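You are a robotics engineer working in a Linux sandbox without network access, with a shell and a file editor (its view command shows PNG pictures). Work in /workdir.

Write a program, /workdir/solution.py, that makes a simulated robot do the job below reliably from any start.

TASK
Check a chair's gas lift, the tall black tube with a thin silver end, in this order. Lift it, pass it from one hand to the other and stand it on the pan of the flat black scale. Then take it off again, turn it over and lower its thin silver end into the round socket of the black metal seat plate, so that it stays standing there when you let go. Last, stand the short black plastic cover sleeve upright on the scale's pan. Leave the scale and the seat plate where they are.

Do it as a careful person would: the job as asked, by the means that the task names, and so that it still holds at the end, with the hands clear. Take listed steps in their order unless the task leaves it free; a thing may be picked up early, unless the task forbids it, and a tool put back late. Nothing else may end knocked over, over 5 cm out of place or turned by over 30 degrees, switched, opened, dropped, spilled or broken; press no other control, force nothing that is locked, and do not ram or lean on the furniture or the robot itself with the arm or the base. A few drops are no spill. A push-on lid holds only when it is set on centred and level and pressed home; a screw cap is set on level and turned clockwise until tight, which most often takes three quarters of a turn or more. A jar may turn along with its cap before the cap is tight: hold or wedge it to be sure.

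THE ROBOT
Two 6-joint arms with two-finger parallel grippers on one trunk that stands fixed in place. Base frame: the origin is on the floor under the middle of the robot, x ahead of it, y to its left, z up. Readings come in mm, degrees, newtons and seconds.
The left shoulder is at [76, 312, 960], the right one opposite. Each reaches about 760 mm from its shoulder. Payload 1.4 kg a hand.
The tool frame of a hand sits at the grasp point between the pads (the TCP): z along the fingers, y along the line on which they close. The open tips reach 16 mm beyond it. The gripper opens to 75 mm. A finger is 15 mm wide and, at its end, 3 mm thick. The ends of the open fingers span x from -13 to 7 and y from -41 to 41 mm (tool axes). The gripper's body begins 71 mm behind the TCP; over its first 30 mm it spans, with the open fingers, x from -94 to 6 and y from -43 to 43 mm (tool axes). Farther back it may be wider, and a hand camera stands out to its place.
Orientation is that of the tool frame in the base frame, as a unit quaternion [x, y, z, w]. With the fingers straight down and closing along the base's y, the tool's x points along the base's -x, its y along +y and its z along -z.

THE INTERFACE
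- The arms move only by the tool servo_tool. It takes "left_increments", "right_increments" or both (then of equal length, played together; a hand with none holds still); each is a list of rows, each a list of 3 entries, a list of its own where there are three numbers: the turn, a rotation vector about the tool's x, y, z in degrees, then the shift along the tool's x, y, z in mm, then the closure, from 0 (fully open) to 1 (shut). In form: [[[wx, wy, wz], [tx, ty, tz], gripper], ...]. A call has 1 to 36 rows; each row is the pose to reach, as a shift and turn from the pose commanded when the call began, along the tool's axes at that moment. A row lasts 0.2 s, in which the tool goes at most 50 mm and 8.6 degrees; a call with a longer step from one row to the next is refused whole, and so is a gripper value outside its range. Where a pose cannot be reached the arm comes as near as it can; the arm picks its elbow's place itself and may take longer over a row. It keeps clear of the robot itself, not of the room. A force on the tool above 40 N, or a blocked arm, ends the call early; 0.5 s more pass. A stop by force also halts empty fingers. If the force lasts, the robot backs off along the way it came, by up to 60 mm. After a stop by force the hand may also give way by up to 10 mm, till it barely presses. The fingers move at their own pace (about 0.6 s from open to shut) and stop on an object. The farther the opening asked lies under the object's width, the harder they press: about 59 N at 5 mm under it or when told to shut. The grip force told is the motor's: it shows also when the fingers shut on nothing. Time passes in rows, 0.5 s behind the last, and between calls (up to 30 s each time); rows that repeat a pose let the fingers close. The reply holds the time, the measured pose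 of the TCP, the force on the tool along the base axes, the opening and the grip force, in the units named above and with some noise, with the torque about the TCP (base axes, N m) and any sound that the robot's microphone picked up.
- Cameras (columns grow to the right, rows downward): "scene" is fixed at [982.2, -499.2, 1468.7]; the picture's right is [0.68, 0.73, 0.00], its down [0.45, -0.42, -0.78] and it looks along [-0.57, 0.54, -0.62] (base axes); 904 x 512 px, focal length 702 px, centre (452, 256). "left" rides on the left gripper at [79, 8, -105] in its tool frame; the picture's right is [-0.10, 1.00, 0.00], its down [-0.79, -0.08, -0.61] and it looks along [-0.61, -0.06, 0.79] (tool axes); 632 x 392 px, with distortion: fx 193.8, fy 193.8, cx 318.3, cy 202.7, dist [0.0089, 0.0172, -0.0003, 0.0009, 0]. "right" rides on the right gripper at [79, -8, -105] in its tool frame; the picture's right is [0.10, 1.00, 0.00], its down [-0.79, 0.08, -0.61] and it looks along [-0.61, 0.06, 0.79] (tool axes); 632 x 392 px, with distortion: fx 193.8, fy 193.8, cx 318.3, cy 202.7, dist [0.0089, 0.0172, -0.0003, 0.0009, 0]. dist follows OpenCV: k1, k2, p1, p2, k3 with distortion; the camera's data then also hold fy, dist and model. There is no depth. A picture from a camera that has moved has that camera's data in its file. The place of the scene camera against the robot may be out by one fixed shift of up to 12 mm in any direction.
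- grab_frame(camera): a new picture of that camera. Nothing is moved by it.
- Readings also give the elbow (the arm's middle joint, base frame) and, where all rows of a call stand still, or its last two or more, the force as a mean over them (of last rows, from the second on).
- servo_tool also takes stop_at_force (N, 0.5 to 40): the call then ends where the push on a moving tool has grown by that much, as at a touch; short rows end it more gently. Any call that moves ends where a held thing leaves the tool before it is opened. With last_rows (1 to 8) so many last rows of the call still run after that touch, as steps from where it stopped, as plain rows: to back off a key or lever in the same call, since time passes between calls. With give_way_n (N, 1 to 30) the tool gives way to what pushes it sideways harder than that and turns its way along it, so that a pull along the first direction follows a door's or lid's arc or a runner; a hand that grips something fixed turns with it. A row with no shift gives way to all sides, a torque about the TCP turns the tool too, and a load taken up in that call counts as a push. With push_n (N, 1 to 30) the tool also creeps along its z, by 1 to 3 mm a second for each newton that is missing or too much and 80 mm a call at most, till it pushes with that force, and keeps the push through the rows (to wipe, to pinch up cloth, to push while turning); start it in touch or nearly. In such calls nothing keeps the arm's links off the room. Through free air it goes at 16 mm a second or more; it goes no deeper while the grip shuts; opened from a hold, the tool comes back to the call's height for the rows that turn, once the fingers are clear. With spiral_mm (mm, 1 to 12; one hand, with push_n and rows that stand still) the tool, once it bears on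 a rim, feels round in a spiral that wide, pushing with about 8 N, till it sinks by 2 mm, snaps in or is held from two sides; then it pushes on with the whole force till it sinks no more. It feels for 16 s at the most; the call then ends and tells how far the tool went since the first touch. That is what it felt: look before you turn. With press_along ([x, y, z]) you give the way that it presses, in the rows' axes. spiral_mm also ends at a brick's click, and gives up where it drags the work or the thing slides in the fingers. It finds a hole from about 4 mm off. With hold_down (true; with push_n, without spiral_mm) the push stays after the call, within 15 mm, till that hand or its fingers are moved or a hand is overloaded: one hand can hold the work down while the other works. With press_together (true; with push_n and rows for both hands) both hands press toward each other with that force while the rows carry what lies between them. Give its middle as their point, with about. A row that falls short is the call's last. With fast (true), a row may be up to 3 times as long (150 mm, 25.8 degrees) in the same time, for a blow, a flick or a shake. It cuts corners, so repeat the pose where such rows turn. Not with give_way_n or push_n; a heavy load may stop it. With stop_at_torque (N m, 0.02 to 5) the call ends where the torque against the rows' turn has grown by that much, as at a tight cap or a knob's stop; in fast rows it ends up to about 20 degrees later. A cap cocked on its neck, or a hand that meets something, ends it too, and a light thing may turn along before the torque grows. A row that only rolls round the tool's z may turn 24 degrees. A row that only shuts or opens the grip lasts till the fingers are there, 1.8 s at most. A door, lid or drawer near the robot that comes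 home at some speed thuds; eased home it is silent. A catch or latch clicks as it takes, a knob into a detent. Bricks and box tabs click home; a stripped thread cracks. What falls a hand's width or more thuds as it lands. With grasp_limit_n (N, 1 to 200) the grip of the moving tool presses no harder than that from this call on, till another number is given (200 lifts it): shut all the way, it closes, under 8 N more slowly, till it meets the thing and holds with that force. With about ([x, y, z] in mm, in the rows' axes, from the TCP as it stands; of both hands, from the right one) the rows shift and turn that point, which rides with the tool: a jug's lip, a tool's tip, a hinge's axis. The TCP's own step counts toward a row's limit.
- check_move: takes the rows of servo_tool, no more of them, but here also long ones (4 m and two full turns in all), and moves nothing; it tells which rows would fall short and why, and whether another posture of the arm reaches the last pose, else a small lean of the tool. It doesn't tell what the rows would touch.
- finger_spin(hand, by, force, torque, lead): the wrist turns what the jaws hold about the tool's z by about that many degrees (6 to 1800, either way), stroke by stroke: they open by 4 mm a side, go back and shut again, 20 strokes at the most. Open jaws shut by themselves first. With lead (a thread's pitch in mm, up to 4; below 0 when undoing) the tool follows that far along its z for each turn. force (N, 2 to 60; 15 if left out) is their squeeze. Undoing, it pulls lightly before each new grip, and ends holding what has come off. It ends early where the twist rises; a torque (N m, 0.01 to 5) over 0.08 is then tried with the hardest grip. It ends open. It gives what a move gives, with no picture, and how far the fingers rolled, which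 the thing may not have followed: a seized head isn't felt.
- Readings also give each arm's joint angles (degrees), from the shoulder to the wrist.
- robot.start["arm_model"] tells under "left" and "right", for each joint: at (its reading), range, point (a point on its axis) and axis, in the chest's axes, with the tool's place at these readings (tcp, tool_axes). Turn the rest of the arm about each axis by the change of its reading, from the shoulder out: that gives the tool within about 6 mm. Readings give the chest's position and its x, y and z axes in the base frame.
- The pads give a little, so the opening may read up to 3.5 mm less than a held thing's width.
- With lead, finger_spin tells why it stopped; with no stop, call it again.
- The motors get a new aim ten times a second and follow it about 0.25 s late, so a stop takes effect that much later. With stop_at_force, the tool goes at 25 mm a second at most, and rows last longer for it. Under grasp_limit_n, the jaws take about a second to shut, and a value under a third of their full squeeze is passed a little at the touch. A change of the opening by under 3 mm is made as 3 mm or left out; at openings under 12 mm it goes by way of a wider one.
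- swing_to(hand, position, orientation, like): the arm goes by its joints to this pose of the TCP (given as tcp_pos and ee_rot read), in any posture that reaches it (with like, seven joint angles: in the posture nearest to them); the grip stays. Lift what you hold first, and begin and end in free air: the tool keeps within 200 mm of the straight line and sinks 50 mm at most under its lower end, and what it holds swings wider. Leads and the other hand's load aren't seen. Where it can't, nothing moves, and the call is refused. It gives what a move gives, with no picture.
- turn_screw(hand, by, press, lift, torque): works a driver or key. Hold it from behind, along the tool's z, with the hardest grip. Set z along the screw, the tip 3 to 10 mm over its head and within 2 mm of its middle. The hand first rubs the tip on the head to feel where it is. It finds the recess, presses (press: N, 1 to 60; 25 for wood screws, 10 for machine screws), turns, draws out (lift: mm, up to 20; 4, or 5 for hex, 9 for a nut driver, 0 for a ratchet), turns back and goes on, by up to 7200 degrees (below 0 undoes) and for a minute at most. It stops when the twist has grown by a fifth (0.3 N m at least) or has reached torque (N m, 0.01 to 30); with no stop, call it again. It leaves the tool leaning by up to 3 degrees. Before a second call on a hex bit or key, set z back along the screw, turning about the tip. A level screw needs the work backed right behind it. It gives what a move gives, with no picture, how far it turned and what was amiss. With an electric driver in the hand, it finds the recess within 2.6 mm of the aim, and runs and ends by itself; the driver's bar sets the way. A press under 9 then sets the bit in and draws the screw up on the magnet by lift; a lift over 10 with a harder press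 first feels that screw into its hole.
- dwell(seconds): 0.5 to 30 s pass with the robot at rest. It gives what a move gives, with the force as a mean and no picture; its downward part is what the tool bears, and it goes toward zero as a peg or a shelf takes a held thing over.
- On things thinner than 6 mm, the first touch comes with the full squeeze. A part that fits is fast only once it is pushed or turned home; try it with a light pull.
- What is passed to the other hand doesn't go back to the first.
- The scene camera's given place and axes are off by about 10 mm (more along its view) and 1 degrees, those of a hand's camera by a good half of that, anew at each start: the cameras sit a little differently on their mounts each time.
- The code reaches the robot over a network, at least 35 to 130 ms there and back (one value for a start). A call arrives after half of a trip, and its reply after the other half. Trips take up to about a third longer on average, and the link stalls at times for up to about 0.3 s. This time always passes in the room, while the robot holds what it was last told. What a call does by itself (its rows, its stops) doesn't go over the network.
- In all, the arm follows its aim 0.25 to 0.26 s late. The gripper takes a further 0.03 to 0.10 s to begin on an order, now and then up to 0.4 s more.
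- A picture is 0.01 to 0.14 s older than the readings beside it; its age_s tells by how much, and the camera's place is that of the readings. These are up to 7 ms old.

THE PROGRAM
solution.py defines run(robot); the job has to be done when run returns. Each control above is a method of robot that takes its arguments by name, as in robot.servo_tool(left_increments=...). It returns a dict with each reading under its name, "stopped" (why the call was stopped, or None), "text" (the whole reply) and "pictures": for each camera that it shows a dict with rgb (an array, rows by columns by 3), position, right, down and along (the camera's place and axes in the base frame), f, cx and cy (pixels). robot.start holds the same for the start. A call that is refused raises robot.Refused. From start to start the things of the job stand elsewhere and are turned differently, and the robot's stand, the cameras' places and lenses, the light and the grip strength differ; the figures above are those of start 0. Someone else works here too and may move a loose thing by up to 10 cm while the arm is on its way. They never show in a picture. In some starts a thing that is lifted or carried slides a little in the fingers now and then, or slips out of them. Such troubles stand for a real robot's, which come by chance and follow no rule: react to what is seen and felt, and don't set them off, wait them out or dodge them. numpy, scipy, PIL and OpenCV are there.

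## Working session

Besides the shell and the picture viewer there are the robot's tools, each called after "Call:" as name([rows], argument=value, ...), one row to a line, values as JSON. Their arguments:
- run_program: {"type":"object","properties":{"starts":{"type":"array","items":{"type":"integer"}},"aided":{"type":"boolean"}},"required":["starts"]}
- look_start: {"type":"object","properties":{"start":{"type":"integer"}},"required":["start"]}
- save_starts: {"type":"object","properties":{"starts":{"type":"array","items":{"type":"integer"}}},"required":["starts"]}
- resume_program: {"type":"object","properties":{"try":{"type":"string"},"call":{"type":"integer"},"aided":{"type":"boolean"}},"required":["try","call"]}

Start 0 reads:
t: 0.0
left_tcp_pos: [252.8, 475.9, 1019.7]
left_ee_rot: [-0.001, 1.0, 0.006, -0.001]
left_ft_force: [-0.8, 0.3, 0.4]
left_wrist_torque: [0.02, 0.01, 0.01]
left_finger_gap: 75.0
left_gripper_force: 0.0
left_joint angles: [-36.3, 5.3, 0.0, 90.0, 84.4, 90.6, -36.2]
left_elbow: [95.8, 326.1, 1223.1]
right_tcp_pos: [256.4, -96.0, 1018.0]
right_ee_rot: [-0.002, 1.0, -0.001, 0.003]
right_ft_force: [0.3, 0.0, 0.1]
right_wrist_torque: [0.06, -0.01, -0.03]
right_finger_gap: 75.0
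right_gripper_force: 0.0
right_joint angles: [40.5, 9.9, 0.0, 85.1, 84.8, 90.3, 40.3]
right_elbow: [110.0, -257.9, 1220.0]
chest position: [0.1, 0.2, 960.0]
chest axes: [[1.0, -0.0002, 0.0], [0.0002, 1.0, 0.0], [0.0, 0.0, 1.0]]
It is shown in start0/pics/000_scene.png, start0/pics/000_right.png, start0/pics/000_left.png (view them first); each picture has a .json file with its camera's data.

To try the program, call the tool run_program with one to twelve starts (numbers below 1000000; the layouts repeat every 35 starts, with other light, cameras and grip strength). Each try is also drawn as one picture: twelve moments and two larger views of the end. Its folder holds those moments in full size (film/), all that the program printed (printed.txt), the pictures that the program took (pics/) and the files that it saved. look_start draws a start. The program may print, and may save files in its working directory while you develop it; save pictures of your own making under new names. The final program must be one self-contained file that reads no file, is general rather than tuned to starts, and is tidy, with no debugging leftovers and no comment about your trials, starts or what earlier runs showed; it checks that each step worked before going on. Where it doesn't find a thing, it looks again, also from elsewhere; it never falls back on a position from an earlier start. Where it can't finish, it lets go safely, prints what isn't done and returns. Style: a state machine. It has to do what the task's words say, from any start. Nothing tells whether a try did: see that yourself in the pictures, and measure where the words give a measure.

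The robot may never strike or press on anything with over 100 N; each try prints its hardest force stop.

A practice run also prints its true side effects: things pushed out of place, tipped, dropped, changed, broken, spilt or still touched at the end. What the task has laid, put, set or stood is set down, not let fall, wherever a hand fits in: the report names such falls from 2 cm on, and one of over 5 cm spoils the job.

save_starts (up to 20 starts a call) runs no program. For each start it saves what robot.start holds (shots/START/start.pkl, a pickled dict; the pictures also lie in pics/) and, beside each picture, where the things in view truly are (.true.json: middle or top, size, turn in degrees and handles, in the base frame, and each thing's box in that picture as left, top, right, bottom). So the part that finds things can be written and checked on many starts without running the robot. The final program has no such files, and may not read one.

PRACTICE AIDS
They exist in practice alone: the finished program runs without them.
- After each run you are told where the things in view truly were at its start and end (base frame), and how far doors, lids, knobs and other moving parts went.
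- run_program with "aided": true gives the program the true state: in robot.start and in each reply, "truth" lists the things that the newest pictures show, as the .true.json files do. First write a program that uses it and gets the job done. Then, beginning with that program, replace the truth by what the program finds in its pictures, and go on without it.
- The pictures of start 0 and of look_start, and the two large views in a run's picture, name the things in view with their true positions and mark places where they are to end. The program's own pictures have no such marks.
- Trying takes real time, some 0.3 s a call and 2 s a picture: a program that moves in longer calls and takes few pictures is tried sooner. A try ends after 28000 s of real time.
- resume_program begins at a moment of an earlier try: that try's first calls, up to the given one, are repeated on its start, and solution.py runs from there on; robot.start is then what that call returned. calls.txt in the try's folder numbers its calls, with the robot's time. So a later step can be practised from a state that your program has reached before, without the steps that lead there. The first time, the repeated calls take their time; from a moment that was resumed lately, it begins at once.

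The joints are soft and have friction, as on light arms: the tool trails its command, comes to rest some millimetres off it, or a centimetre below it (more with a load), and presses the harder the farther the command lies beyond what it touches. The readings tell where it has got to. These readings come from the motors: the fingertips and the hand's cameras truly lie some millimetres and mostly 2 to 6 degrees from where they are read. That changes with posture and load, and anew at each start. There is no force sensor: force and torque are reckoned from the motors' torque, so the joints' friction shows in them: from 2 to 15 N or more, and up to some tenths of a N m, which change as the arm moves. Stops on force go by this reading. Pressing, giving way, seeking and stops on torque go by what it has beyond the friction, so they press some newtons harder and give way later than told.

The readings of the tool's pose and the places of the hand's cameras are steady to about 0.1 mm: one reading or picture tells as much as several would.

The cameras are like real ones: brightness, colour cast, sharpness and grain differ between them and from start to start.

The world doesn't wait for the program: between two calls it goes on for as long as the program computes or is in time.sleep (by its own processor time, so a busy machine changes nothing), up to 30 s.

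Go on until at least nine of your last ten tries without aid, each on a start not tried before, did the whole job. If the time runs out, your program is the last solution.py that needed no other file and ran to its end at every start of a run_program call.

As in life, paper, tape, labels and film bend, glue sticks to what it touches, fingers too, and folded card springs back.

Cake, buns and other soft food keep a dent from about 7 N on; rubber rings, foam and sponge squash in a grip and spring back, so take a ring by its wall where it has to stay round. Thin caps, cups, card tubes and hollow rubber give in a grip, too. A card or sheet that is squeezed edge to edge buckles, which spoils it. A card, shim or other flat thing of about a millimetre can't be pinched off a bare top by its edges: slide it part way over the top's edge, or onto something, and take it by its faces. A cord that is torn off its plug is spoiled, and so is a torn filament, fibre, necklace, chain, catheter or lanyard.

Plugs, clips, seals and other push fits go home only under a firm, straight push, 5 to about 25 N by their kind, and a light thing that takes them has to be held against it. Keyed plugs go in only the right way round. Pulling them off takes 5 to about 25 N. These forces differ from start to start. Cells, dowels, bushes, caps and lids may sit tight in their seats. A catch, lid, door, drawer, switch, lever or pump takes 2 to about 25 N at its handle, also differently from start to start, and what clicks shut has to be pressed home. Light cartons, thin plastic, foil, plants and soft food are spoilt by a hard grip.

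```bash
cd /workdir; ls -laR . | head -50; cat start0/pics/*.json; nproc; free -g; python3 -V
```

```text
.:
total 16
drwxr-xr-x  4 agent agent 4096 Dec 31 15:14 .
drwxr-xr-x 22 root  root  4096 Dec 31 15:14 ..
drwxr-xr-x  2 agent agent 4096 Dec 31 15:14 pics
drwxr-xr-x  3 agent agent 4096 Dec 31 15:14 start0

./pics:
total 8
drwxr-xr-x 2 agent agent 4096 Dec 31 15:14 .
drwxr-xr-x 4 agent agent 4096 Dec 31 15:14 ..

./start0:
total 12
drwxr-xr-x 3 agent agent 4096 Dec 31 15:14 .
drwxr-xr-x 4 agent agent 4096 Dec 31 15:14 ..
drwxr-xr-x 2 agent agent 4096 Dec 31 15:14 pics

./start0/pics:
total 1284
drwxr-xr-x 2 agent agent   4096 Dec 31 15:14 .
drwxr-xr-x 3 agent agent   4096 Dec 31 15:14 ..
-rw-r--r-- 1 agent agent    275 Jan  1  1970 000_left.json
-rw-r--r-- 1 agent agent 329449 Jan  1  1970 000_left.png
-rw-r--r-- 1 agent agent    274 Jan  1  1970 000_right.json
-rw-r--r-- 1 agent agent 375859 Jan  1  1970 000_right.png
-rw-r--r-- 1 agent agent    196 Jan  1  1970 000_scene.json
-rw-r--r-- 1 agent agent 583275 Jan  1  1970 000_scene.png
{"position": [173.8, 482.0, 1124.9], "right": [0.0943, 0.9954, 0.0138], "down": [0.7895, -0.0832, 0.6082], "along": [0.6066, -0.0464, -0.7937], "f": 193.8, "cx": 318.3, "cy": 202.7, "fy": 193.8, "dist": [0.0089, 0.0172, -0.0003, 0.0009, 0], "model": "radial", "age_s": 0.024}{"position": [177.1, -103.5, 1122.3], "right": [-0.1012, 0.9948, 0.0001], "down": [0.7841, 0.0796, 0.6155], "along": [0.6124, 0.0624, -0.7881], "f": 193.8, "cx": 318.3, "cy": 202.7, "fy": 193.8, "dist": [0.0089, 0.0172, -0.0003, 0.0009, 0], "model": "radial", "age_s": 0.04}{"position": [982.2, -499.2, 1468.7], "right": [0.6835, 0.7299, 0.0], "down": [0.4537, -0.4248, -0.7834], "along": [-0.5718, 0.5355, -0.6215], "f": 701.6, "cx": 452.0, "cy": 256.0, "age_s": 0.065}2
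               total        used        free      shared  buff/cache   available
Mem:               3           0           3           0           0           3
Swap:              0           0           0
Python 3.13.15
```

View /workdir/start0/pics/000_scene.png

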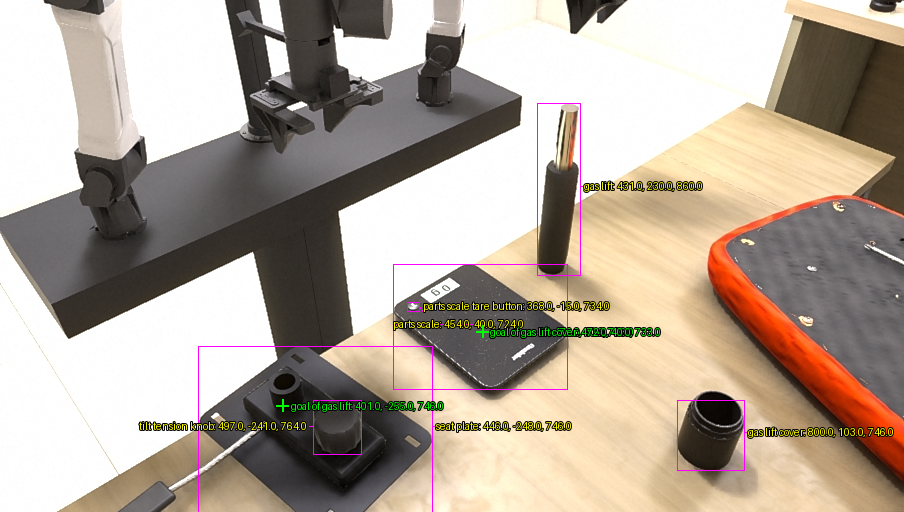

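View /workdir/start0/pics/000_right.png

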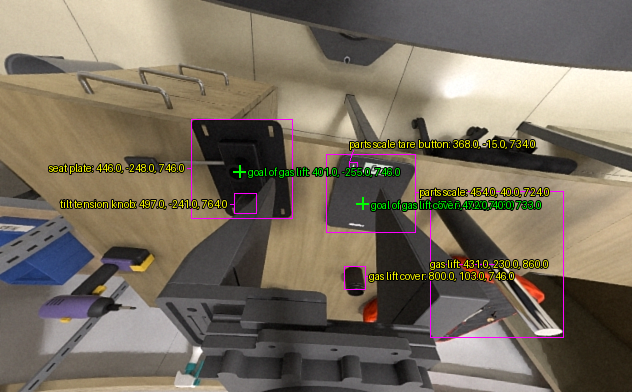

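View /workdir/start0/pics/000_left.png

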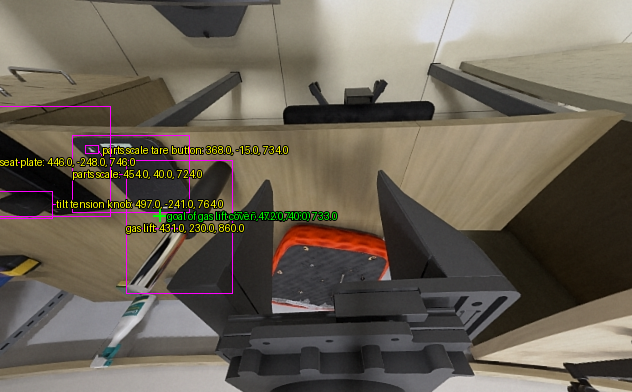

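Call:
save_starts(starts=[0,1,2,3,4,5,6,7,8,9,10,11,12,13,14,15,16,17,18,19])

```text
shots/0: start.pkl, pics/000_scene.true.json, pics/000_right.true.json, pics/000_left.true.json
shots/1: start.pkl, pics/000_scene.true.json, pics/000_right.true.json, pics/000_left.true.json
shots/2: start.pkl, pics/000_scene.true.json, pics/000_right.true.json, pics/000_left.true.json
shots/3: start.pkl, pics/000_scene.true.json, pics/000_right.true.json, pics/000_left.true.json
shots/4: start.pkl, pics/000_scene.true.json, pics/000_right.true.json, pics/000_left.true.json
shots/5: start.pkl, pics/000_scene.true.json, pics/000_right.true.json, pics/000_left.true.json
shots/6: start.pkl, pics/000_scene.true.json, pics/000_right.true.json, pics/000_left.true.json
shots/7: start.pkl, pics/000_scene.true.json, pics/000_right.true.json, pics/000_left.true.json
shots/8: start.pkl, pics/000_scene.true.json, pics/000_right.true.json, pics/000_left.true.json
shots/9: start.pkl, pics/000_scene.true.json, pics/000_right.true.json, pics/000_left.true.json
shots/10: start.pkl, pics/000_scene.true.json, pics/000_right.true.json, pics/000_left.true.json
shots/11: start.pkl, pics/000_scene.true.json, pics/000_right.true.json, pics/000_left.true.json
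shots/12: start.pkl, pics/000_scene.true.json, pics/000_right.true.json, pics/000_left.true.json
shots/13: start.pkl, pics/000_scene.true.json, pics/000_right.true.json, pics/000_left.true.json
shots/14: start.pkl, pics/000_scene.true.json, pics/000_right.true.json, pics/000_left.true.json
shots/15: start.pkl, pics/000_scene.true.json, pics/000_right.true.json, pics/000_left.true.json
shots/16: start.pkl, pics/000_scene.true.json, pics/000_right.true.json, pics/000_left.true.json
shots/17: start.pkl, pics/000_scene.true.json, pics/000_right.true.json, pics/000_left.true.json
shots/18: start.pkl, pics/000_scene.true.json, pics/000_right.true.json, pics/000_left.true.json
shots/19: start.pkl, pics/000_scene.true.json, pics/000_right.true.json, pics/000_left.true.json
```

```bash
cd /workdir; ls -R shots/0; cat shots/0/pics/000_scene.true.json; echo; python3 -c "
import pickle
d=pickle.load(open('shots/0/start.pkl','rb'))
for k,v in d.items():
    if k=='pictures':
        for c,p in v.items():
            print(c,{a:(b if a!='rgb' else b.shape) for a,b in p.items()})
    else: print(k,':',v)
"; pip list 2>/dev/null
```

```text
shots/0:
pics
start.pkl

shots/0/pics:
000_left.json
000_left.png
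000_left.true.json
000_right.json
000_right.png
000_right.true.json
000_scene.json
000_scene.png
000_scene.true.json
{"time_s": 0.0, "things": [{"name": "gas lift", "centre": [431.0, 230.0, 860.0], "size": [50.0, 50.0, 290.0], "yaw": -27.0, "tilt": 0, "foot_top_z": [715.0, 1005.0], "box": [537, 103, 580, 275]}, {"name": "parts scale pan", "top": [472.0, 40.0, 733.0], "size": [146.0, 140.0], "yaw": -90.0}, {"name": "gas lift socket", "top": [401.0, -255.0, 746.0], "size": [28.0, 28.0], "yaw": -82.0}, {"name": "gas lift cover", "centre": [800.0, 103.0, 746.0], "size": [68.0, 68.0, 62.0], "yaw": 116.0, "tilt": 0, "foot_top_z": [715.0, 777.0], "box": [677, 400, 744, 470]}, {"name": "parts scale tare button", "centre": [368.0, -15.0, 734.0], "handles": [[368.0, -15.0, 736.0]], "moves": "slides", "axis": [0.0, 0.0, -1.0], "now": -0.0, "shut_open": [0.0, 2.0], "box": [407, 302, 419, 311]}, {"name": "parts scale", "centre": [454.0, 40.0, 724.0], "size": [170.0, 220.0, 18.0], "yaw": -90.0, "tilt": 0, "foot_top_z": [715.0, 733.0], "box": [393, 264, 567, 389]}, {"name": "seat plate", "centre": [446.0, -248.0, 746.0], "size": [184.0, 264.0, 62.0], "yaw": -82.0, "tilt": 0, "foot_top_z": [715.0, 777.0], "box": [198, 346, 432, 512]}, {"name": "tilt tension knob", "centre": [497.0, -241.0, 764.0], "moves": "turns", "axis": [0.0, 0.0, -1.0], "pivot": [497.0, -241.0, 744.0], "now": 0.0, "shut_open": [0.0, 720.0], "box": [313, 400, 361, 454]}]}
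stopped : None
text : t: 0.0
left_tcp_pos: [252.8, 475.9, 1019.7]
left_ee_rot: [-0.001, 1.0, 0.006, -0.001]
left_ft_force: [-0.8, 0.3, 0.4]
left_wrist_torque: [0.02, 0.01, 0.01]
left_finger_gap: 75.0
left_gripper_force: 0.0
left_joint angles: [-36.3, 5.3, 0.0, 90.0, 84.4, 90.6, -36.2]
left_elbow: [95.8, 326.1, 1223.1]
right_tcp_pos: [256.4, -96.0, 1018.0]
right_ee_rot: [-0.002, 1.0, -0.001, 0.003]
right_ft_force: [0.3, 0.0, 0.1]
right_wrist_torque: [0.06, -0.01, -0.03]
right_finger_gap: 75.0
right_gripper_force: 0.0
right_joint angles: [40.5, 9.9, 0.0, 85.1, 84.8, 90.3, 40.3]
right_elbow: [110.0, -257.9, 1220.0]
chest position: [0.1, 0.2, 960.0]
chest axes: [[1.0, -0.0002, 0.0], [0.0002, 1.0, 0.0], [0.0, 0.0, 1.0]]
t : 0.0
left_tcp_pos : [252.8, 475.9, 1019.7]
left_ee_rot : [-0.001, 1.0, 0.006, -0.001]
left_ft_force : [-0.8, 0.3, 0.4]
left_wrist_torque : [0.02, 0.01, 0.01]
left_finger_gap : 75.0
left_gripper_force : 0.0
left_joint angles : [-36.3, 5.3, 0.0, 90.0, 84.4, 90.6, -36.2]
left_elbow : [95.8, 326.1, 1223.1]
right_tcp_pos : [256.4, -96.0, 1018.0]
right_ee_rot : [-0.002, 1.0, -0.001, 0.003]
right_ft_force : [0.3, 0.0, 0.1]
right_wrist_torque : [0.06, -0.01, -0.03]
right_finger_gap : 75.0
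right_gripper_force : 0.0
right_joint angles : [40.5, 9.9, 0.0, 85.1, 84.8, 90.3, 40.3]
right_elbow : [110.0, -257.9, 1220.0]
chest position : [0.1, 0.2, 960.0]
chest axes : [[1.0, -0.0002, 0.0], [0.0002, 1.0, 0.0], [0.0, 0.0, 1.0]]
scene {'position': array([ 982.2, -499.2, 1468.7]), 'right': array([0.6835, 0.7299, 0.    ]), 'down': array([ 0.4537, -0.4248, -0.7834]), 'along': array([-0.5718,  0.5355, -0.6215]), 'f': 701.6, 'cx': 452.0, 'cy': 256.0, 'age_s': 0.065, 'rgb': (512, 904, 3)}
right {'position': array([ 177.1, -103.5, 1122.3]), 'right': array([-1.012e-01,  9.948e-01,  1.000e-04]), 'down': array([0.7841, 0.0796, 0.6155]), 'along': array([ 0.6124,  0.0624, -0.7881]), 'f': 193.8, 'cx': 318.3, 'cy': 202.7, 'fy': 193.8, 'dist': array([ 0.0089,  0.0172, -0.0003,  0.0009,  0.    ]), 'model': 'radial', 'age_s': 0.04, 'rgb': (392, 632, 3)}
left {'position': array([ 173.8,  482. , 1124.9]), 'right': array([0.0943, 0.9954, 0.0138]), 'down': array([ 0.7895, -0.0832,  0.6082]), 'along': array([ 0.6066, -0.0464, -0.7937]), 'f': 193.8, 'cx': 318.3, 'cy': 202.7, 'fy': 193.8, 'dist': array([ 0.0089,  0.0172, -0.0003,  0.0009,  0.    ]), 'model': 'radial', 'age_s': 0.024, 'rgb': (392, 632, 3)}
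arm_model : {'left': {'at': [-36.31, 5.27, 0.0, 90.02, 84.37, 90.59, -36.15], 'range': [[-148.0, 173.0], [-88.0, 118.0], [0.0, 0.0], [2.0, 175.0], [-88.0, 88.0], [2.0, 178.0], [-118.0, 118.0]], 'point': [[60.0, 300.0, -40.9], [76.1, 311.8, 0.0], [76.1, 311.8, 0.0], [95.7, 326.2, 262.9], [296.7, 473.9, 300.0], [328.9, 497.6, 226.3], [297.0, 474.6, 190.8]], 'axis': [[0.0, 0.0, -1.0], [-0.5922, 0.8058, 0.0], [0.0, 0.0, 0.0], [-0.5922, 0.8058, 0.0], [-0.5922, 0.8058, 0.0], [0.8058, 0.5922, 0.006], [0.0013, -0.0118, 0.9999]], 'slides': [False, False, False, False, False, False, False], 'tcp': [252.8, 476.0, 59.8], 'tool_axes': [[-1.0, -0.0028, 0.0012], [-0.0028, 0.9999, 0.0118], [-0.0013, 0.0118, -0.9999]]}, 'right': {'at': [40.5, 9.88, 0.0, 85.14, 84.76, 90.31, 40.32], 'range': [[-148.0, 173.0], [-88.0, 118.0], [0.0, 0.0], [2.0, 175.0], [-88.0, 88.0], [2.0, 178.0], [-118.0, 118.0]], 'point': [[60.0, -300.0, -40.9], [75.2, -287.0, 0.0], [75.2, -287.0, 0.0], [109.6, -257.6, 260.1], [299.2, -95.7, 298.4], [329.5, -69.8, 224.6], [299.7, -95.5, 189.1]], 'axis': [[0.0, 0.0, 1.0], [-0.6494, 0.7604, 0.0], [0.0, 0.0, 0.0], [-0.6494, 0.7604, 0.0], [-0.6494, 0.7604, 0.0], [-0.7604, -0.6494, -0.0039], [0.0064, -0.0016, -1.0]], 'slides': [False, False, False, False, False, False, False], 'tcp': [256.5, -95.9, 57.8], 'tool_axes': [[-1.0, -0.0031, -0.0064], [-0.0031, 1.0, -0.0016], [0.0064, -0.0016, -1.0]]}}
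```

Call:
save_starts(starts=[20,21,22,23,24,25,26,27,28,29,30,31,32,33,34])

```text
shots/20: start.pkl, pics/000_scene.true.json, pics/000_right.true.json, pics/000_left.true.json
shots/21: start.pkl, pics/000_scene.true.json, pics/000_right.true.json, pics/000_left.true.json
shots/22: start.pkl, pics/000_scene.true.json, pics/000_right.true.json, pics/000_left.true.json
shots/23: start.pkl, pics/000_scene.true.json, pics/000_right.true.json, pics/000_left.true.json
shots/24: start.pkl, pics/000_scene.true.json, pics/000_right.true.json, pics/000_left.true.json
shots/25: start.pkl, pics/000_scene.true.json, pics/000_right.true.json, pics/000_left.true.json
shots/26: start.pkl, pics/000_scene.true.json, pics/000_right.true.json, pics/000_left.true.json
shots/27: start.pkl, pics/000_scene.true.json, pics/000_right.true.json, pics/000_left.true.json
shots/28: start.pkl, pics/000_scene.true.json, pics/000_right.true.json, pics/000_left.true.json
shots/29: start.pkl, pics/000_scene.true.json, pics/000_right.true.json, pics/000_left.true.json
shots/30: start.pkl, pics/000_scene.true.json, pics/000_right.true.json, pics/000_left.true.json
shots/31: start.pkl, pics/000_scene.true.json, pics/000_right.true.json, pics/000_left.true.json
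shots/32: start.pkl, pics/000_scene.true.json, pics/000_right.true.json, pics/000_left.true.json
shots/33: start.pkl, pics/000_scene.true.json, pics/000_right.true.json, pics/000_left.true.json
shots/34: start.pkl, pics/000_scene.true.json, pics/000_right.true.json, pics/000_left.true.json
```

```bash
cd /workdir; cat > tools_list.py <<'E'
import json,pickle,numpy as np
for s in range(35):
    T={}
    for c in ['scene','left','right']:
        for t in json.load(open(f'shots/{s}/pics/000_{c}.true.json'))['things']: T.setdefault(t['name'],t)
    d=pickle.load(open(f'shots/{s}/start.pkl','rb'))
    g=lambda n,k:[int(x) for x in T[n][k]] if n in T else None
    print(s,'lift',g('gas lift','centre'),g('gas lift','size'),'pan',g('parts scale pan','top'),g('parts scale pan','size'),T['parts scale']['yaw'],'sock',g('gas lift socket','top'),g('gas lift socket','size'),T['seat plate']['yaw'],'cov',g('gas lift cover','centre'),g('gas lift cover','size'), [k for k in T if k not in ('gas lift','parts scale pan','gas lift socket','gas lift cover','parts scale tare button','parts scale','seat plate','tilt tension knob')])
    print('     ',d['left_tcp_pos'],d['right_tcp_pos'],d['chest position'],d['pictures']['scene']['position'],d['pictures']['scene']['f'],d['pictures']['scene']['rgb'].shape,d['pictures']['left']['f'],d['pictures']['left']['rgb'].shape)
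E
python3 tools_list.py
python3 -c "
from PIL import Image
for k in range(0,35,12):
    im=Image.new('RGB',(602*3,341*4))
    for i,s in enumerate(range(k,min(k+12,35))):
        im.paste(Image.open(f'shots/{s}/pics/000_scene.png').resize((602,341)),(i%3*602,i//3*341))
    im.save(f'pics/m{k}.png')
"; python3 -c "import cv2,scipy,numpy,PIL;print(cv2.__version__,scipy.__version__,numpy.__version__,PIL.__version__)"; which gcc g++ cc; python3 -c "import torch" ; python3 -c "import sklearn"; python3 -c "import matplotlib"
```

```text
0 lift [431, 230, 860] [50, 50, 290] pan [472, 40, 733] [146, 140] -90.0 sock [401, -255, 746] [28, 28] -82.0 cov [800, 103, 746] [68, 68, 62] []
      [252.8, 475.9, 1019.7] [256.4, -96.0, 1018.0] [0.1, 0.2, 960.0] [ 982.2 -499.2 1468.7] 701.6 (512, 904, 3) 193.8 (392, 632, 3)
1 lift [521, 130, 860] [50, 50, 290] pan [508, -88, 733] [146, 140] -90.0 sock [504, -388, 746] [28, 28] 38.0 cov [678, -24, 746] [68, 68, 62] ['height lever']
      [287.1, 427.6, 986.9] [285.7, -172.5, 989.7] [0.1, 0.0, 960.1] [1009.1  444.6 1508. ] 703.4 (512, 904, 3) 193.8 (392, 632, 3)
2 lift [355, 187, 860] [50, 50, 290] pan [458, 11, 733] [146, 140] -90.0 sock [478, -268, 746] [28, 28] 102.0 cov [759, -28, 746] [68, 68, 62] ['height lever']
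      [267.1, 454.7, 1011.2] [307.2, -126.6, 989.3] [0.1, 0.0, 960.0] [ 734.7  624.9 1520. ] 703.4 (512, 904, 3) 193.8 (392, 632, 3)
3 lift [360, 245, 860] [50, 50, 290] pan [414, 90, 733] [146, 140] -90.0 sock [397, -220, 746] [28, 28] -32.0 cov [610, 151, 746] [68, 68, 62] ['height lever']
      [234.9, 490.8, 987.7] [262.3, -78.7, 989.4] [-0.1, -0.0, 960.0] [1114.2 -103.7 1348.1] 703.4 (512, 904, 3) 193.8 (392, 632, 3)
4 lift [501, 252, 860] [50, 50, 290] pan [491, -10, 733] [146, 140] -90.0 sock [459, -319, 746] [28, 28] 20.0 cov [693, 29, 746] [68, 68, 62] ['height lever']
      [267.7, 460.2, 987.6] [299.7, -145.4, 989.4] [-0.0, 0.1, 959.9] [ 496.3 -685.3 1418.6] 539.3 (512, 904, 3) 193.8 (392, 632, 3)
5 lift [463, 122, 860] [50, 50, 290] pan [458, -10, 733] [146, 140] -90.0 sock [468, -242, 746] [28, 28] 77.0 cov [633, 58, 746] [68, 68, 62] ['height lever', 'inner sleeve of the cover']
      [268.2, 457.2, 987.9] [301.8, -138.6, 989.3] [-0.1, -0.1, 960.1] [ 782.7 -342.1 1554.2] 659.8 (512, 904, 3) 193.8 (392, 632, 3)
6 lift [443, 257, 860] [50, 50, 290] pan [493, 40, 733] [146, 140] -90.0 sock [431, -276, 746] [28, 28] -80.0 cov [761, 47, 746] [68, 68, 62] []
      [256.4, 472.3, 987.7] [258.0, -86.5, 1029.2] [0.1, 0.0, 959.8] [ 718.2 -514.7 1590.2] 616.0 (512, 904, 3) 193.8 (392, 632, 3)
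7 lift [376, 109, 860] [50, 50, 290] pan [458, -101, 733] [146, 140] -90.0 sock [507, -414, 746] [28, 28] 5.0 cov [760, -120, 746] [68, 68, 62] []
      [296.4, 411.3, 987.3] [323.6, -276.1, 1013.8] [-0.1, 0.0, 959.9] [ 814.7 -549.5 1541.5] 530.2 (512, 904, 3) 193.8 (392, 632, 3)
8 lift [548, 73, 860] [50, 50, 290] pan [508, -112, 733] [146, 140] -90.0 sock [575, -340, 746] [28, 28] 97.0 cov [665, -61, 746] [68, 68, 62] ['height lever']
      [290.1, 421.2, 988.1] [288.6, -167.5, 989.5] [0.1, 0.1, 960.0] [1080.3  374.7 1460.2] 703.4 (512, 904, 3) 193.8 (392, 632, 3)
9 lift [522, 141, 860] [50, 50, 290] pan [542, -10, 733] [146, 140] -90.0 sock [435, -271, 746] [28, 28] -112.0 cov [759, -15, 746] [68, 68, 62] ['height lever']
      [271.6, 451.4, 988.6] [304.3, -135.5, 989.7] [-0.1, -0.1, 960.1] [  351.6 -1299.9  1802.9] 703.4 (512, 904, 3) 193.8 (392, 632, 3)
10 lift [494, 146, 860] [50, 50, 290] pan [534, -10, 733] [146, 140] -90.0 sock [434, -231, 746] [28, 28] -96.0 cov [696, 37, 746] [68, 68, 62] ['height lever']
      [265.4, 456.1, 1011.0] [308.1, -123.1, 989.6] [0.1, -0.1, 960.1] [ 837.7  547.3 1570.4] 703.4 (512, 904, 3) 193.8 (392, 632, 3)
11 lift [411, 218, 860] [50, 50, 290] pan [493, 40, 733] [146, 140] -90.0 sock [415, -256, 746] [28, 28] -16.0 cov [730, -67, 746] [68, 68, 62] ['height lever']
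      [265.2, 462.4, 988.1] [298.4, -147.2, 989.2] [-0.1, -0.1, 960.1] [ 908.  -436.3 1491.2] 549.2 (512, 904, 3) 193.8 (392, 632, 3)
12 lift [573, 299, 860] [50, 50, 290] pan [563, 40, 733] [146, 140] -90.0 sock [528, -289, 746] [28, 28] -26.0 cov [727, 43, 746] [68, 68, 62] []
      [256.0, 473.2, 987.9] [314.6, -111.7, 989.6] [-0.2, 0.0, 960.0] [ 453.4 -631.8 1464.2] 531.9 (512, 904, 3) 193.8 (392, 632, 3)
13 lift [451, 172, 860] [50, 50, 290] pan [540, 40, 733] [146, 140] -90.0 sock [514, -145, 746] [28, 28] -90.0 cov [788, 121, 746] [68, 68, 62] ['height lever']
      [247.9, 478.0, 987.4] [264.7, -61.1, 990.0] [0.0, 0.1, 960.1] [ 875.6 -222.6 1595.2] 578.4 (512, 904, 3) 193.8 (392, 632, 3)
14 lift [438, 156, 860] [50, 50, 290] pan [458, -92, 733] [146, 140] -90.0 sock [476, -309, 746] [28, 28] 108.0 cov [725, -87, 746] [68, 68, 62] ['height lever']
      [286.9, 427.4, 986.1] [279.7, -181.2, 1027.8] [0.1, 0.1, 959.9] [1084.6 -124.3 1502.1] 572.8 (512, 904, 3) 193.8 (392, 632, 3)
4.12.0 1.16.1 2.3.5 12.3.0Traceback (most recent call last):
  File "/workdir/tools_list.py", line 8, in <module>
    print(s,'lift',g('gas lift','centre'),g('gas lift','size'),'pan',g('parts scale pan','top'),g('parts scale pan','size'),T['parts scale']['yaw'],'sock',g('gas lift socket','top'),g('gas lift socket','size'),T['seat plate']['yaw'],'cov',g('gas lift cover','centre'),g('gas lift cover','size'), [k for k in T if k not in ('gas lift','parts scale pan','gas lift socket','gas lift cover','parts scale tare button','parts scale','seat plate','tilt tension knob')])
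                                                                                                                                                                                                                  ~^^^^^^^^^^^^^^
KeyError: 'seat plate'
which: no gcc in (/usr/local/sbin:/usr/local/bin:/usr/sbin:/usr/bin:/sbin:/bin)
which: no g++ in (/usr/local/sbin:/usr/local/bin:/usr/sbin:/usr/bin:/sbin:/bin)
which: no cc in (/usr/local/sbin:/usr/local/bin:/usr/sbin:/usr/bin:/sbin:/bin)
Traceback (most recent call last):
  File "<string>", line 1, in <module>
    import torch
ModuleNotFoundError: No module named 'torch'
Traceback (most recent call last):
  File "<string>", line 1, in <module>
    import sklearn
ModuleNotFoundError: No module named 'sklearn'
Traceback (most recent call last):
  File "<string>", line 1, in <module>
    import matplotlib
ModuleNotFoundError: No module named 'matplotlib'
```

View /workdir/pics/m0.png

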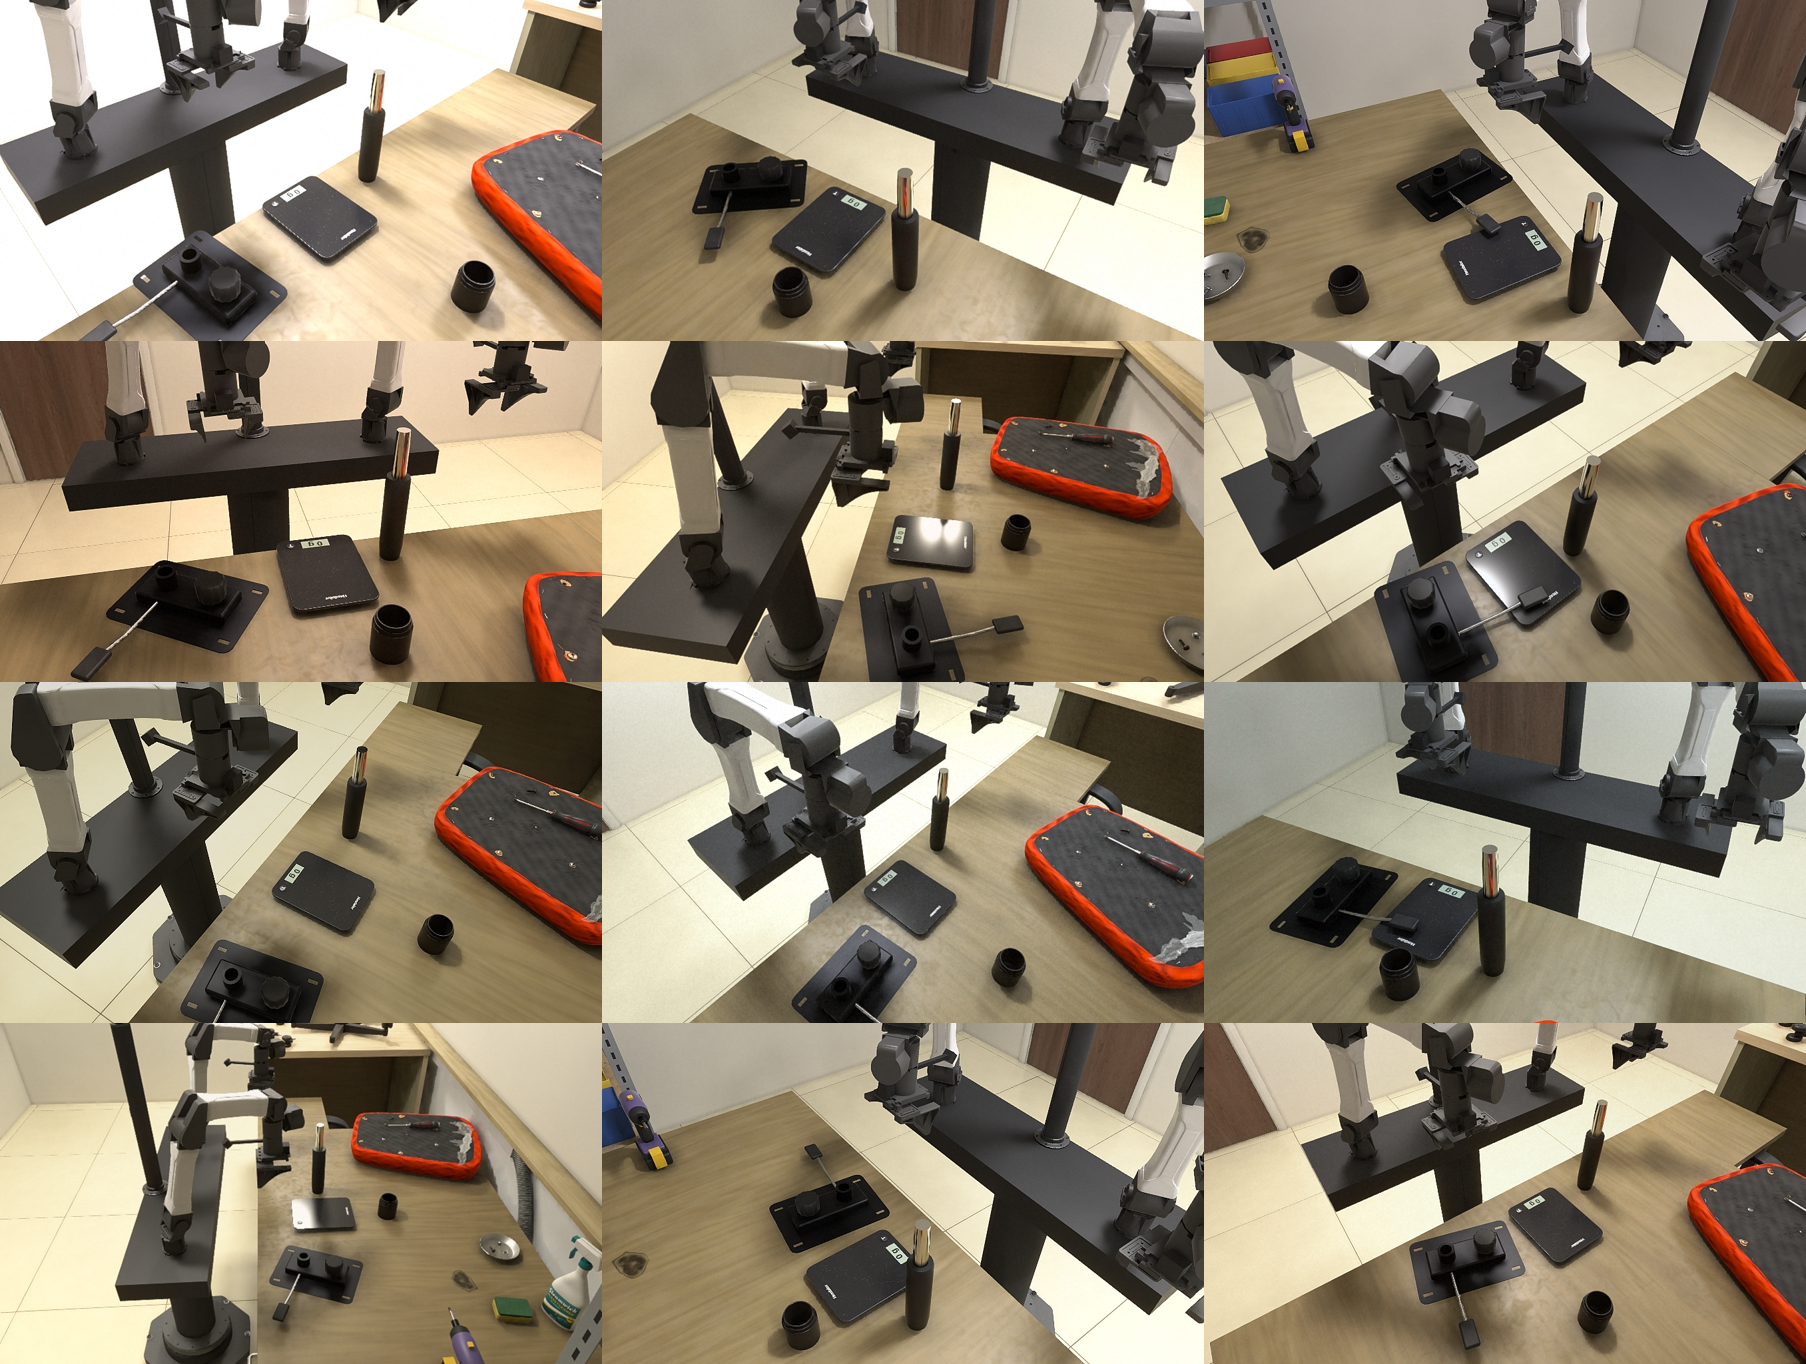

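```bash
cd /workdir; mkdir -p dev; mv tools_list.py dev/; cat > dev/tools_list.py <<'E'
import json,pickle,numpy as np
for s in range(35):
    T={}
    for c in ['scene','left','right']:
        for t in json.load(open(f'shots/{s}/pics/000_{c}.true.json'))['things']: T.setdefault(t['name'],t)
    d=pickle.load(open(f'shots/{s}/start.pkl','rb'))
    g=lambda n,k:([int(x) for x in T[n][k]] if isinstance(T[n][k],list) else T[n][k]) if n in T and k in T[n] else None
    print(s,'lift',g('gas lift','centre'),'pan',g('parts scale pan','top'),g('parts scale','yaw'),'sock',g('gas lift socket','top'),g('gas lift socket','yaw'),'cov',g('gas lift cover','centre'),'lev',g('height lever','handles'),'cam',d['pictures']['scene']['position'].astype(int),d['pictures']['scene']['f'], g('gas lift','size'),g('gas lift cover','size'))
print(T)
E
python3 dev/tools_list.py; cat shots/5/pics/000_scene.true.json
```

```text
0 lift [431, 230, 860] pan [472, 40, 733] -90.0 sock [401, -255, 746] -82.0 cov [800, 103, 746] lev None cam [ 982 -499 1468] 701.6 [50, 50, 290] [68, 68, 62]
1 lift [521, 130, 860] pan [508, -88, 733] -90.0 sock [504, -388, 746] 38.0 cov [678, -24, 746] lev None cam [1009  444 1508] 703.4 [50, 50, 290] [68, 68, 62]
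2 lift [355, 187, 860] pan [458, 11, 733] -90.0 sock [478, -268, 746] 102.0 cov [759, -28, 746] lev None cam [ 734  624 1520] 703.4 [50, 50, 290] [68, 68, 62]
3 lift [360, 245, 860] pan [414, 90, 733] -90.0 sock [397, -220, 746] -32.0 cov [610, 151, 746] lev None cam [1114 -103 1348] 703.4 [50, 50, 290] [68, 68, 62]
4 lift [501, 252, 860] pan [491, -10, 733] -90.0 sock [459, -319, 746] 20.0 cov [693, 29, 746] lev None cam [ 496 -685 1418] 539.3 [50, 50, 290] [68, 68, 62]
5 lift [463, 122, 860] pan [458, -10, 733] -90.0 sock [468, -242, 746] 77.0 cov [633, 58, 746] lev None cam [ 782 -342 1554] 659.8 [50, 50, 290] [68, 68, 62]
6 lift [443, 257, 860] pan [493, 40, 733] -90.0 sock [431, -276, 746] -80.0 cov [761, 47, 746] lev None cam [ 718 -514 1590] 616.0 [50, 50, 290] [68, 68, 62]
7 lift [376, 109, 860] pan [458, -101, 733] -90.0 sock [507, -414, 746] 5.0 cov [760, -120, 746] lev None cam [ 814 -549 1541] 530.2 [50, 50, 290] [68, 68, 62]
8 lift [548, 73, 860] pan [508, -112, 733] -90.0 sock [575, -340, 746] 97.0 cov [665, -61, 746] lev None cam [1080  374 1460] 703.4 [50, 50, 290] [68, 68, 62]
9 lift [522, 141, 860] pan [542, -10, 733] -90.0 sock [435, -271, 746] -112.0 cov [759, -15, 746] lev None cam [  351 -1299  1802] 703.4 [50, 50, 290] [68, 68, 62]
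10 lift [494, 146, 860] pan [534, -10, 733] -90.0 sock [434, -231, 746] -96.0 cov [696, 37, 746] lev None cam [ 837  547 1570] 703.4 [50, 50, 290] [68, 68, 62]
11 lift [411, 218, 860] pan [493, 40, 733] -90.0 sock [415, -256, 746] -16.0 cov [730, -67, 746] lev None cam [ 908 -436 1491] 549.2 [50, 50, 290] [68, 68, 62]
12 lift [573, 299, 860] pan [563, 40, 733] -90.0 sock [528, -289, 746] -26.0 cov [727, 43, 746] lev None cam [ 453 -631 1464] 531.9 [50, 50, 290] [68, 68, 62]
13 lift [451, 172, 860] pan [540, 40, 733] -90.0 sock [514, -145, 746] -90.0 cov [788, 121, 746] lev None cam [ 875 -222 1595] 578.4 [50, 50, 290] [68, 68, 62]
14 lift [438, 156, 860] pan [458, -92, 733] -90.0 sock [476, -309, 746] 108.0 cov [725, -87, 746] lev None cam [1084 -124 1502] 572.8 [50, 50, 290] [68, 68, 62]
15 lift [330, 20, 860] pan [522, -15, 733] -45.0 sock [774, -255, 746] 37.0 cov [705, 258, 746] lev None cam [1253  -45 1526] 616.0 [50, 50, 290] [68, 68, 62]
16 lift [443, 188, 860] pan [489, 40, 733] -90.0 sock [482, -272, 746] -9.0 cov [720, 35, 746] lev None cam [1085   84 1557] 609.3 [50, 50, 290] [68, 68, 62]
17 lift [489, 236, 860] pan [500, -10, 733] -90.0 sock [386, -279, 746] -76.0 cov [729, -3, 746] lev None cam [ 967  877 1765] 703.4 [50, 50, 290] [68, 68, 62]
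18 lift [469, 169, 860] pan [458, -65, 733] -90.0 sock [456, -337, 746] 172.0 cov [684, -155, 746] lev None cam [ 729 -648 1373] 586.6 [50, 50, 290] [68, 68, 62]
19 lift [520, 117, 860] pan [508, -123, 733] -90.0 sock [567, -411, 746] 10.0 cov [799, -155, 746] lev None cam [ 711  652 1548] 703.4 [50, 50, 290] [68, 68, 62]
20 lift [505, 293, 860] pan [492, 40, 733] -90.0 sock [537, -175, 746] 177.0 cov [721, 30, 746] lev None cam [ 999 -404 1357] 640.1 [50, 50, 290] [68, 68, 62]
21 lift [296, 139, 860] pan [408, -29, 733] -90.0 sock [496, -328, 746] 52.0 cov [611, -28, 746] lev None cam [ 591  611 1557] 703.4 [50, 50, 290] [68, 68, 62]
22 lift [461, 187, 860] pan [458, -43, 733] -90.0 sock [501, -289, 746] -130.0 cov [745, 20, 746] lev None cam [ 992 -492 1367] 673.5 [50, 50, 290] [68, 68, 62]
23 lift [484, 108, 860] pan [508, -31, 733] -90.0 sock [596, -268, 746] 148.0 cov [758, -1, 746] lev None cam [1051  539 1447] 703.4 [50, 50, 290] [68, 68, 62]
24 lift [526, 244, 860] pan [458, -4, 733] -90.0 sock [516, -362, 746] -7.0 cov [674, -26, 746] lev None cam [ 560 -685 1432] 510.6 [50, 50, 290] [68, 68, 62]
25 lift [492, 288, 860] pan [489, 40, 733] -90.0 sock [383, -256, 746] -14.0 cov [663, 42, 746] lev None cam [ 974  281 1617] 639.6 [50, 50, 290] [68, 68, 62]
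26 lift [473, 186, 860] pan [458, -5, 733] -90.0 sock [390, -312, 746] 5.0 cov [734, 36, 746] lev None cam [1095 -277 1500] 608.5 [50, 50, 290] [68, 68, 62]
27 lift [482, 298, 860] pan [421, 40, 733] -90.0 sock [466, -278, 746] 84.0 cov [586, -2, 746] lev None cam [ 611 -876 1620] 703.4 [50, 50, 290] [68, 68, 62]
28 lift [404, 126, 860] pan [426, -10, 733] -90.0 sock [448, -270, 746] 143.0 cov [625, 42, 746] lev None cam [1111   12 1387] 661.3 [50, 50, 290] [68, 68, 62]
29 lift [458, 134, 860] pan [458, -27, 733] -90.0 sock [427, -251, 746] -154.0 cov [658, -124, 746] lev None cam [ 991 -388 1335] 582.7 [50, 50, 290] [68, 68, 62]
30 lift [431, 210, 860] pan [457, 40, 733] -90.0 sock [536, -247, 746] 61.0 cov [741, 50, 746] lev None cam [1178 -123 1389] 599.7 [50, 50, 290] [68, 68, 62]
31 lift [428, 143, 860] pan [458, -15, 733] -90.0 sock [474, -318, 746] 74.0 cov [641, 33, 746] lev None cam [ 368 -666 1394] 577.2 [50, 50, 290] [68, 68, 62]
32 lift [502, 158, 860] pan [458, -56, 733] -90.0 sock [413, -341, 746] -128.0 cov [608, -72, 746] lev None cam [ 664 -649 1386] 598.2 [50, 50, 290] [68, 68, 62]
33 lift [506, 207, 860] pan [505, -10, 733] -90.0 sock [422, -263, 746] -159.0 cov [682, -125, 746] lev None cam [ 892 -235 1597] 553.9 [50, 50, 290] [68, 68, 62]
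34 lift [424, 172, 860] pan [508, 3, 733] -90.0 sock [544, -278, 746] 174.0 cov [678, -81, 746] lev None cam [ 926 -486 1355] 599.9 [50, 50, 290] [68, 68, 62]
{'gas lift': {'name': 'gas lift', 'centre': [424.0, 172.0, 860.0], 'size': [50.0, 50.0, 290.0], 'yaw': 6.0, 'tilt': 0, 'foot_top_z': [715.0, 1005.0], 'box': [564, 103, 614, 280]}, 'parts scale pan': {'name': 'parts scale pan', 'top': [508.0, 3.0, 733.0], 'size': [146.0, 140.0], 'yaw': -90.0}, 'gas lift socket': {'name': 'gas lift socket', 'top': [544.0, -278.0, 746.0], 'size': [28.0, 28.0], 'yaw': 174.0}, 'gas lift cover': {'name': 'gas lift cover', 'centre': [678.0, -81.0, 746.0], 'size': [68.0, 68.0, 62.0], 'yaw': 25.0, 'tilt': 0, 'foot_top_z': [715.0, 777.0], 'box': [564, 408, 631, 480]}, 'height lever': {'name': 'height lever', 'centre': [363.0, -259.0, 746.0], 'moves': 'turns', 'axis': [-0.1, -0.99, 0.0], 'pivot': [524.0, -276.0, 731.0], 'now': -0.0, 'shut_open': [0.0, 6.0], 'box': [303, 323, 375, 431]}, 'parts scale tare button': {'name': 'parts scale tare button', 'centre': [404.0, -52.0, 734.0], 'handles': [[404.0, -52.0, 736.0]], 'moves': 'slides', 'axis': [0.0, 0.0, -1.0], 'now': -0.0, 'shut_open': [0.0, 2.0], 'box': [461, 307, 473, 316]}, 'parts scale': {'name': 'parts scale', 'centre': [490.0, 3.0, 724.0], 'size': [170.0, 220.0, 18.0], 'yaw': -90.0, 'tilt': 0, 'foot_top_z': [715.0, 733.0], 'box': [446, 273, 626, 402]}, 'tilt tension knob': {'name': 'tilt tension knob', 'centre': [533.0, -375.0, 764.0], 'moves': 'turns', 'axis': [0.0, 0.0, -1.0], 'pivot': [533.0, -375.0, 744.0], 'now': 0.0, 'shut_open': [0.0, 720.0], 'box': [278, 449, 335, 512]}, 'seat plate': {'name': 'seat plate', 'centre': [539.0, -323.0, 746.0], 'size': [184.0, 264.0, 62.0], 'yaw': 174.0, 'tilt': 0, 'foot_top_z': [715.0, 777.0], 'box':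 [222, 388, 492, 512]}}
{"time_s": 0.0, "things": [{"name": "gas lift", "centre": [463.0, 122.0, 860.0], "size": [50.0, 50.0, 290.0], "yaw": -154.0, "tilt": 0, "foot_top_z": [715.0, 1005.0], "box": [539, 171, 596, 324]}, {"name": "parts scale pan", "top": [458.0, -10.0, 733.0], "size": [146.0, 140.0], "yaw": -90.0}, {"name": "gas lift socket", "top": [468.0, -242.0, 746.0], "size": [28.0, 28.0], "yaw": 77.0}, {"name": "gas lift cover", "centre": [633.0, 58.0, 746.0], "size": [68.0, 68.0, 62.0], "yaw": 64.0, "tilt": 0, "foot_top_z": [715.0, 777.0], "box": [580, 379, 640, 441]}, {"name": "tilt tension knob", "centre": [373.0, -221.0, 764.0], "moves": "turns", "axis": [0.0, 0.0, -1.0], "pivot": [373.0, -221.0, 744.0], "now": 0.0, "shut_open": [0.0, 720.0], "box": [304, 354, 348, 403]}, {"name": "parts scale tare button", "centre": [354.0, -65.0, 734.0], "handles": [[354.0, -65.0, 736.0]], "moves": "slides", "axis": [0.0, 0.0, -1.0], "now": -0.0, "shut_open": [0.0, 2.0], "box": [407, 315, 419, 326]}, {"name": "seat plate", "centre": [424.0, -232.0, 746.0], "size": [184.0, 264.0, 62.0], "yaw": 77.0, "tilt": 0, "foot_top_z": [715.0, 777.0], "box": [255, 330, 442, 512]}, {"name": "parts scale", "centre": [440.0, -10.0, 724.0], "size": [170.0, 220.0, 18.0], "yaw": -90.0, "tilt": 0, "foot_top_z": [715.0, 733.0], "box": [392, 269, 567, 428]}, {"name": "height lever", "centre": [508.0, -65.0, 746.0], "moves": "turns", "axis": [-0.98, 0.22, 0.0], "pivot": [472.0, -222.0, 731.0], "now": -0.0, "shut_open": [0.0, 6.0], "box": [382, 366, 519, 442]}, {"name": "inner sleeve of the cover", "centre": [633.0, 58.0, 762.0], "moves": "slides", "axis": [0.0, 0.0, 1.0], "now": -0.0, "shut_open": [0.0, 46.0], "box": [593, 373, 638, 416]}]}
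```

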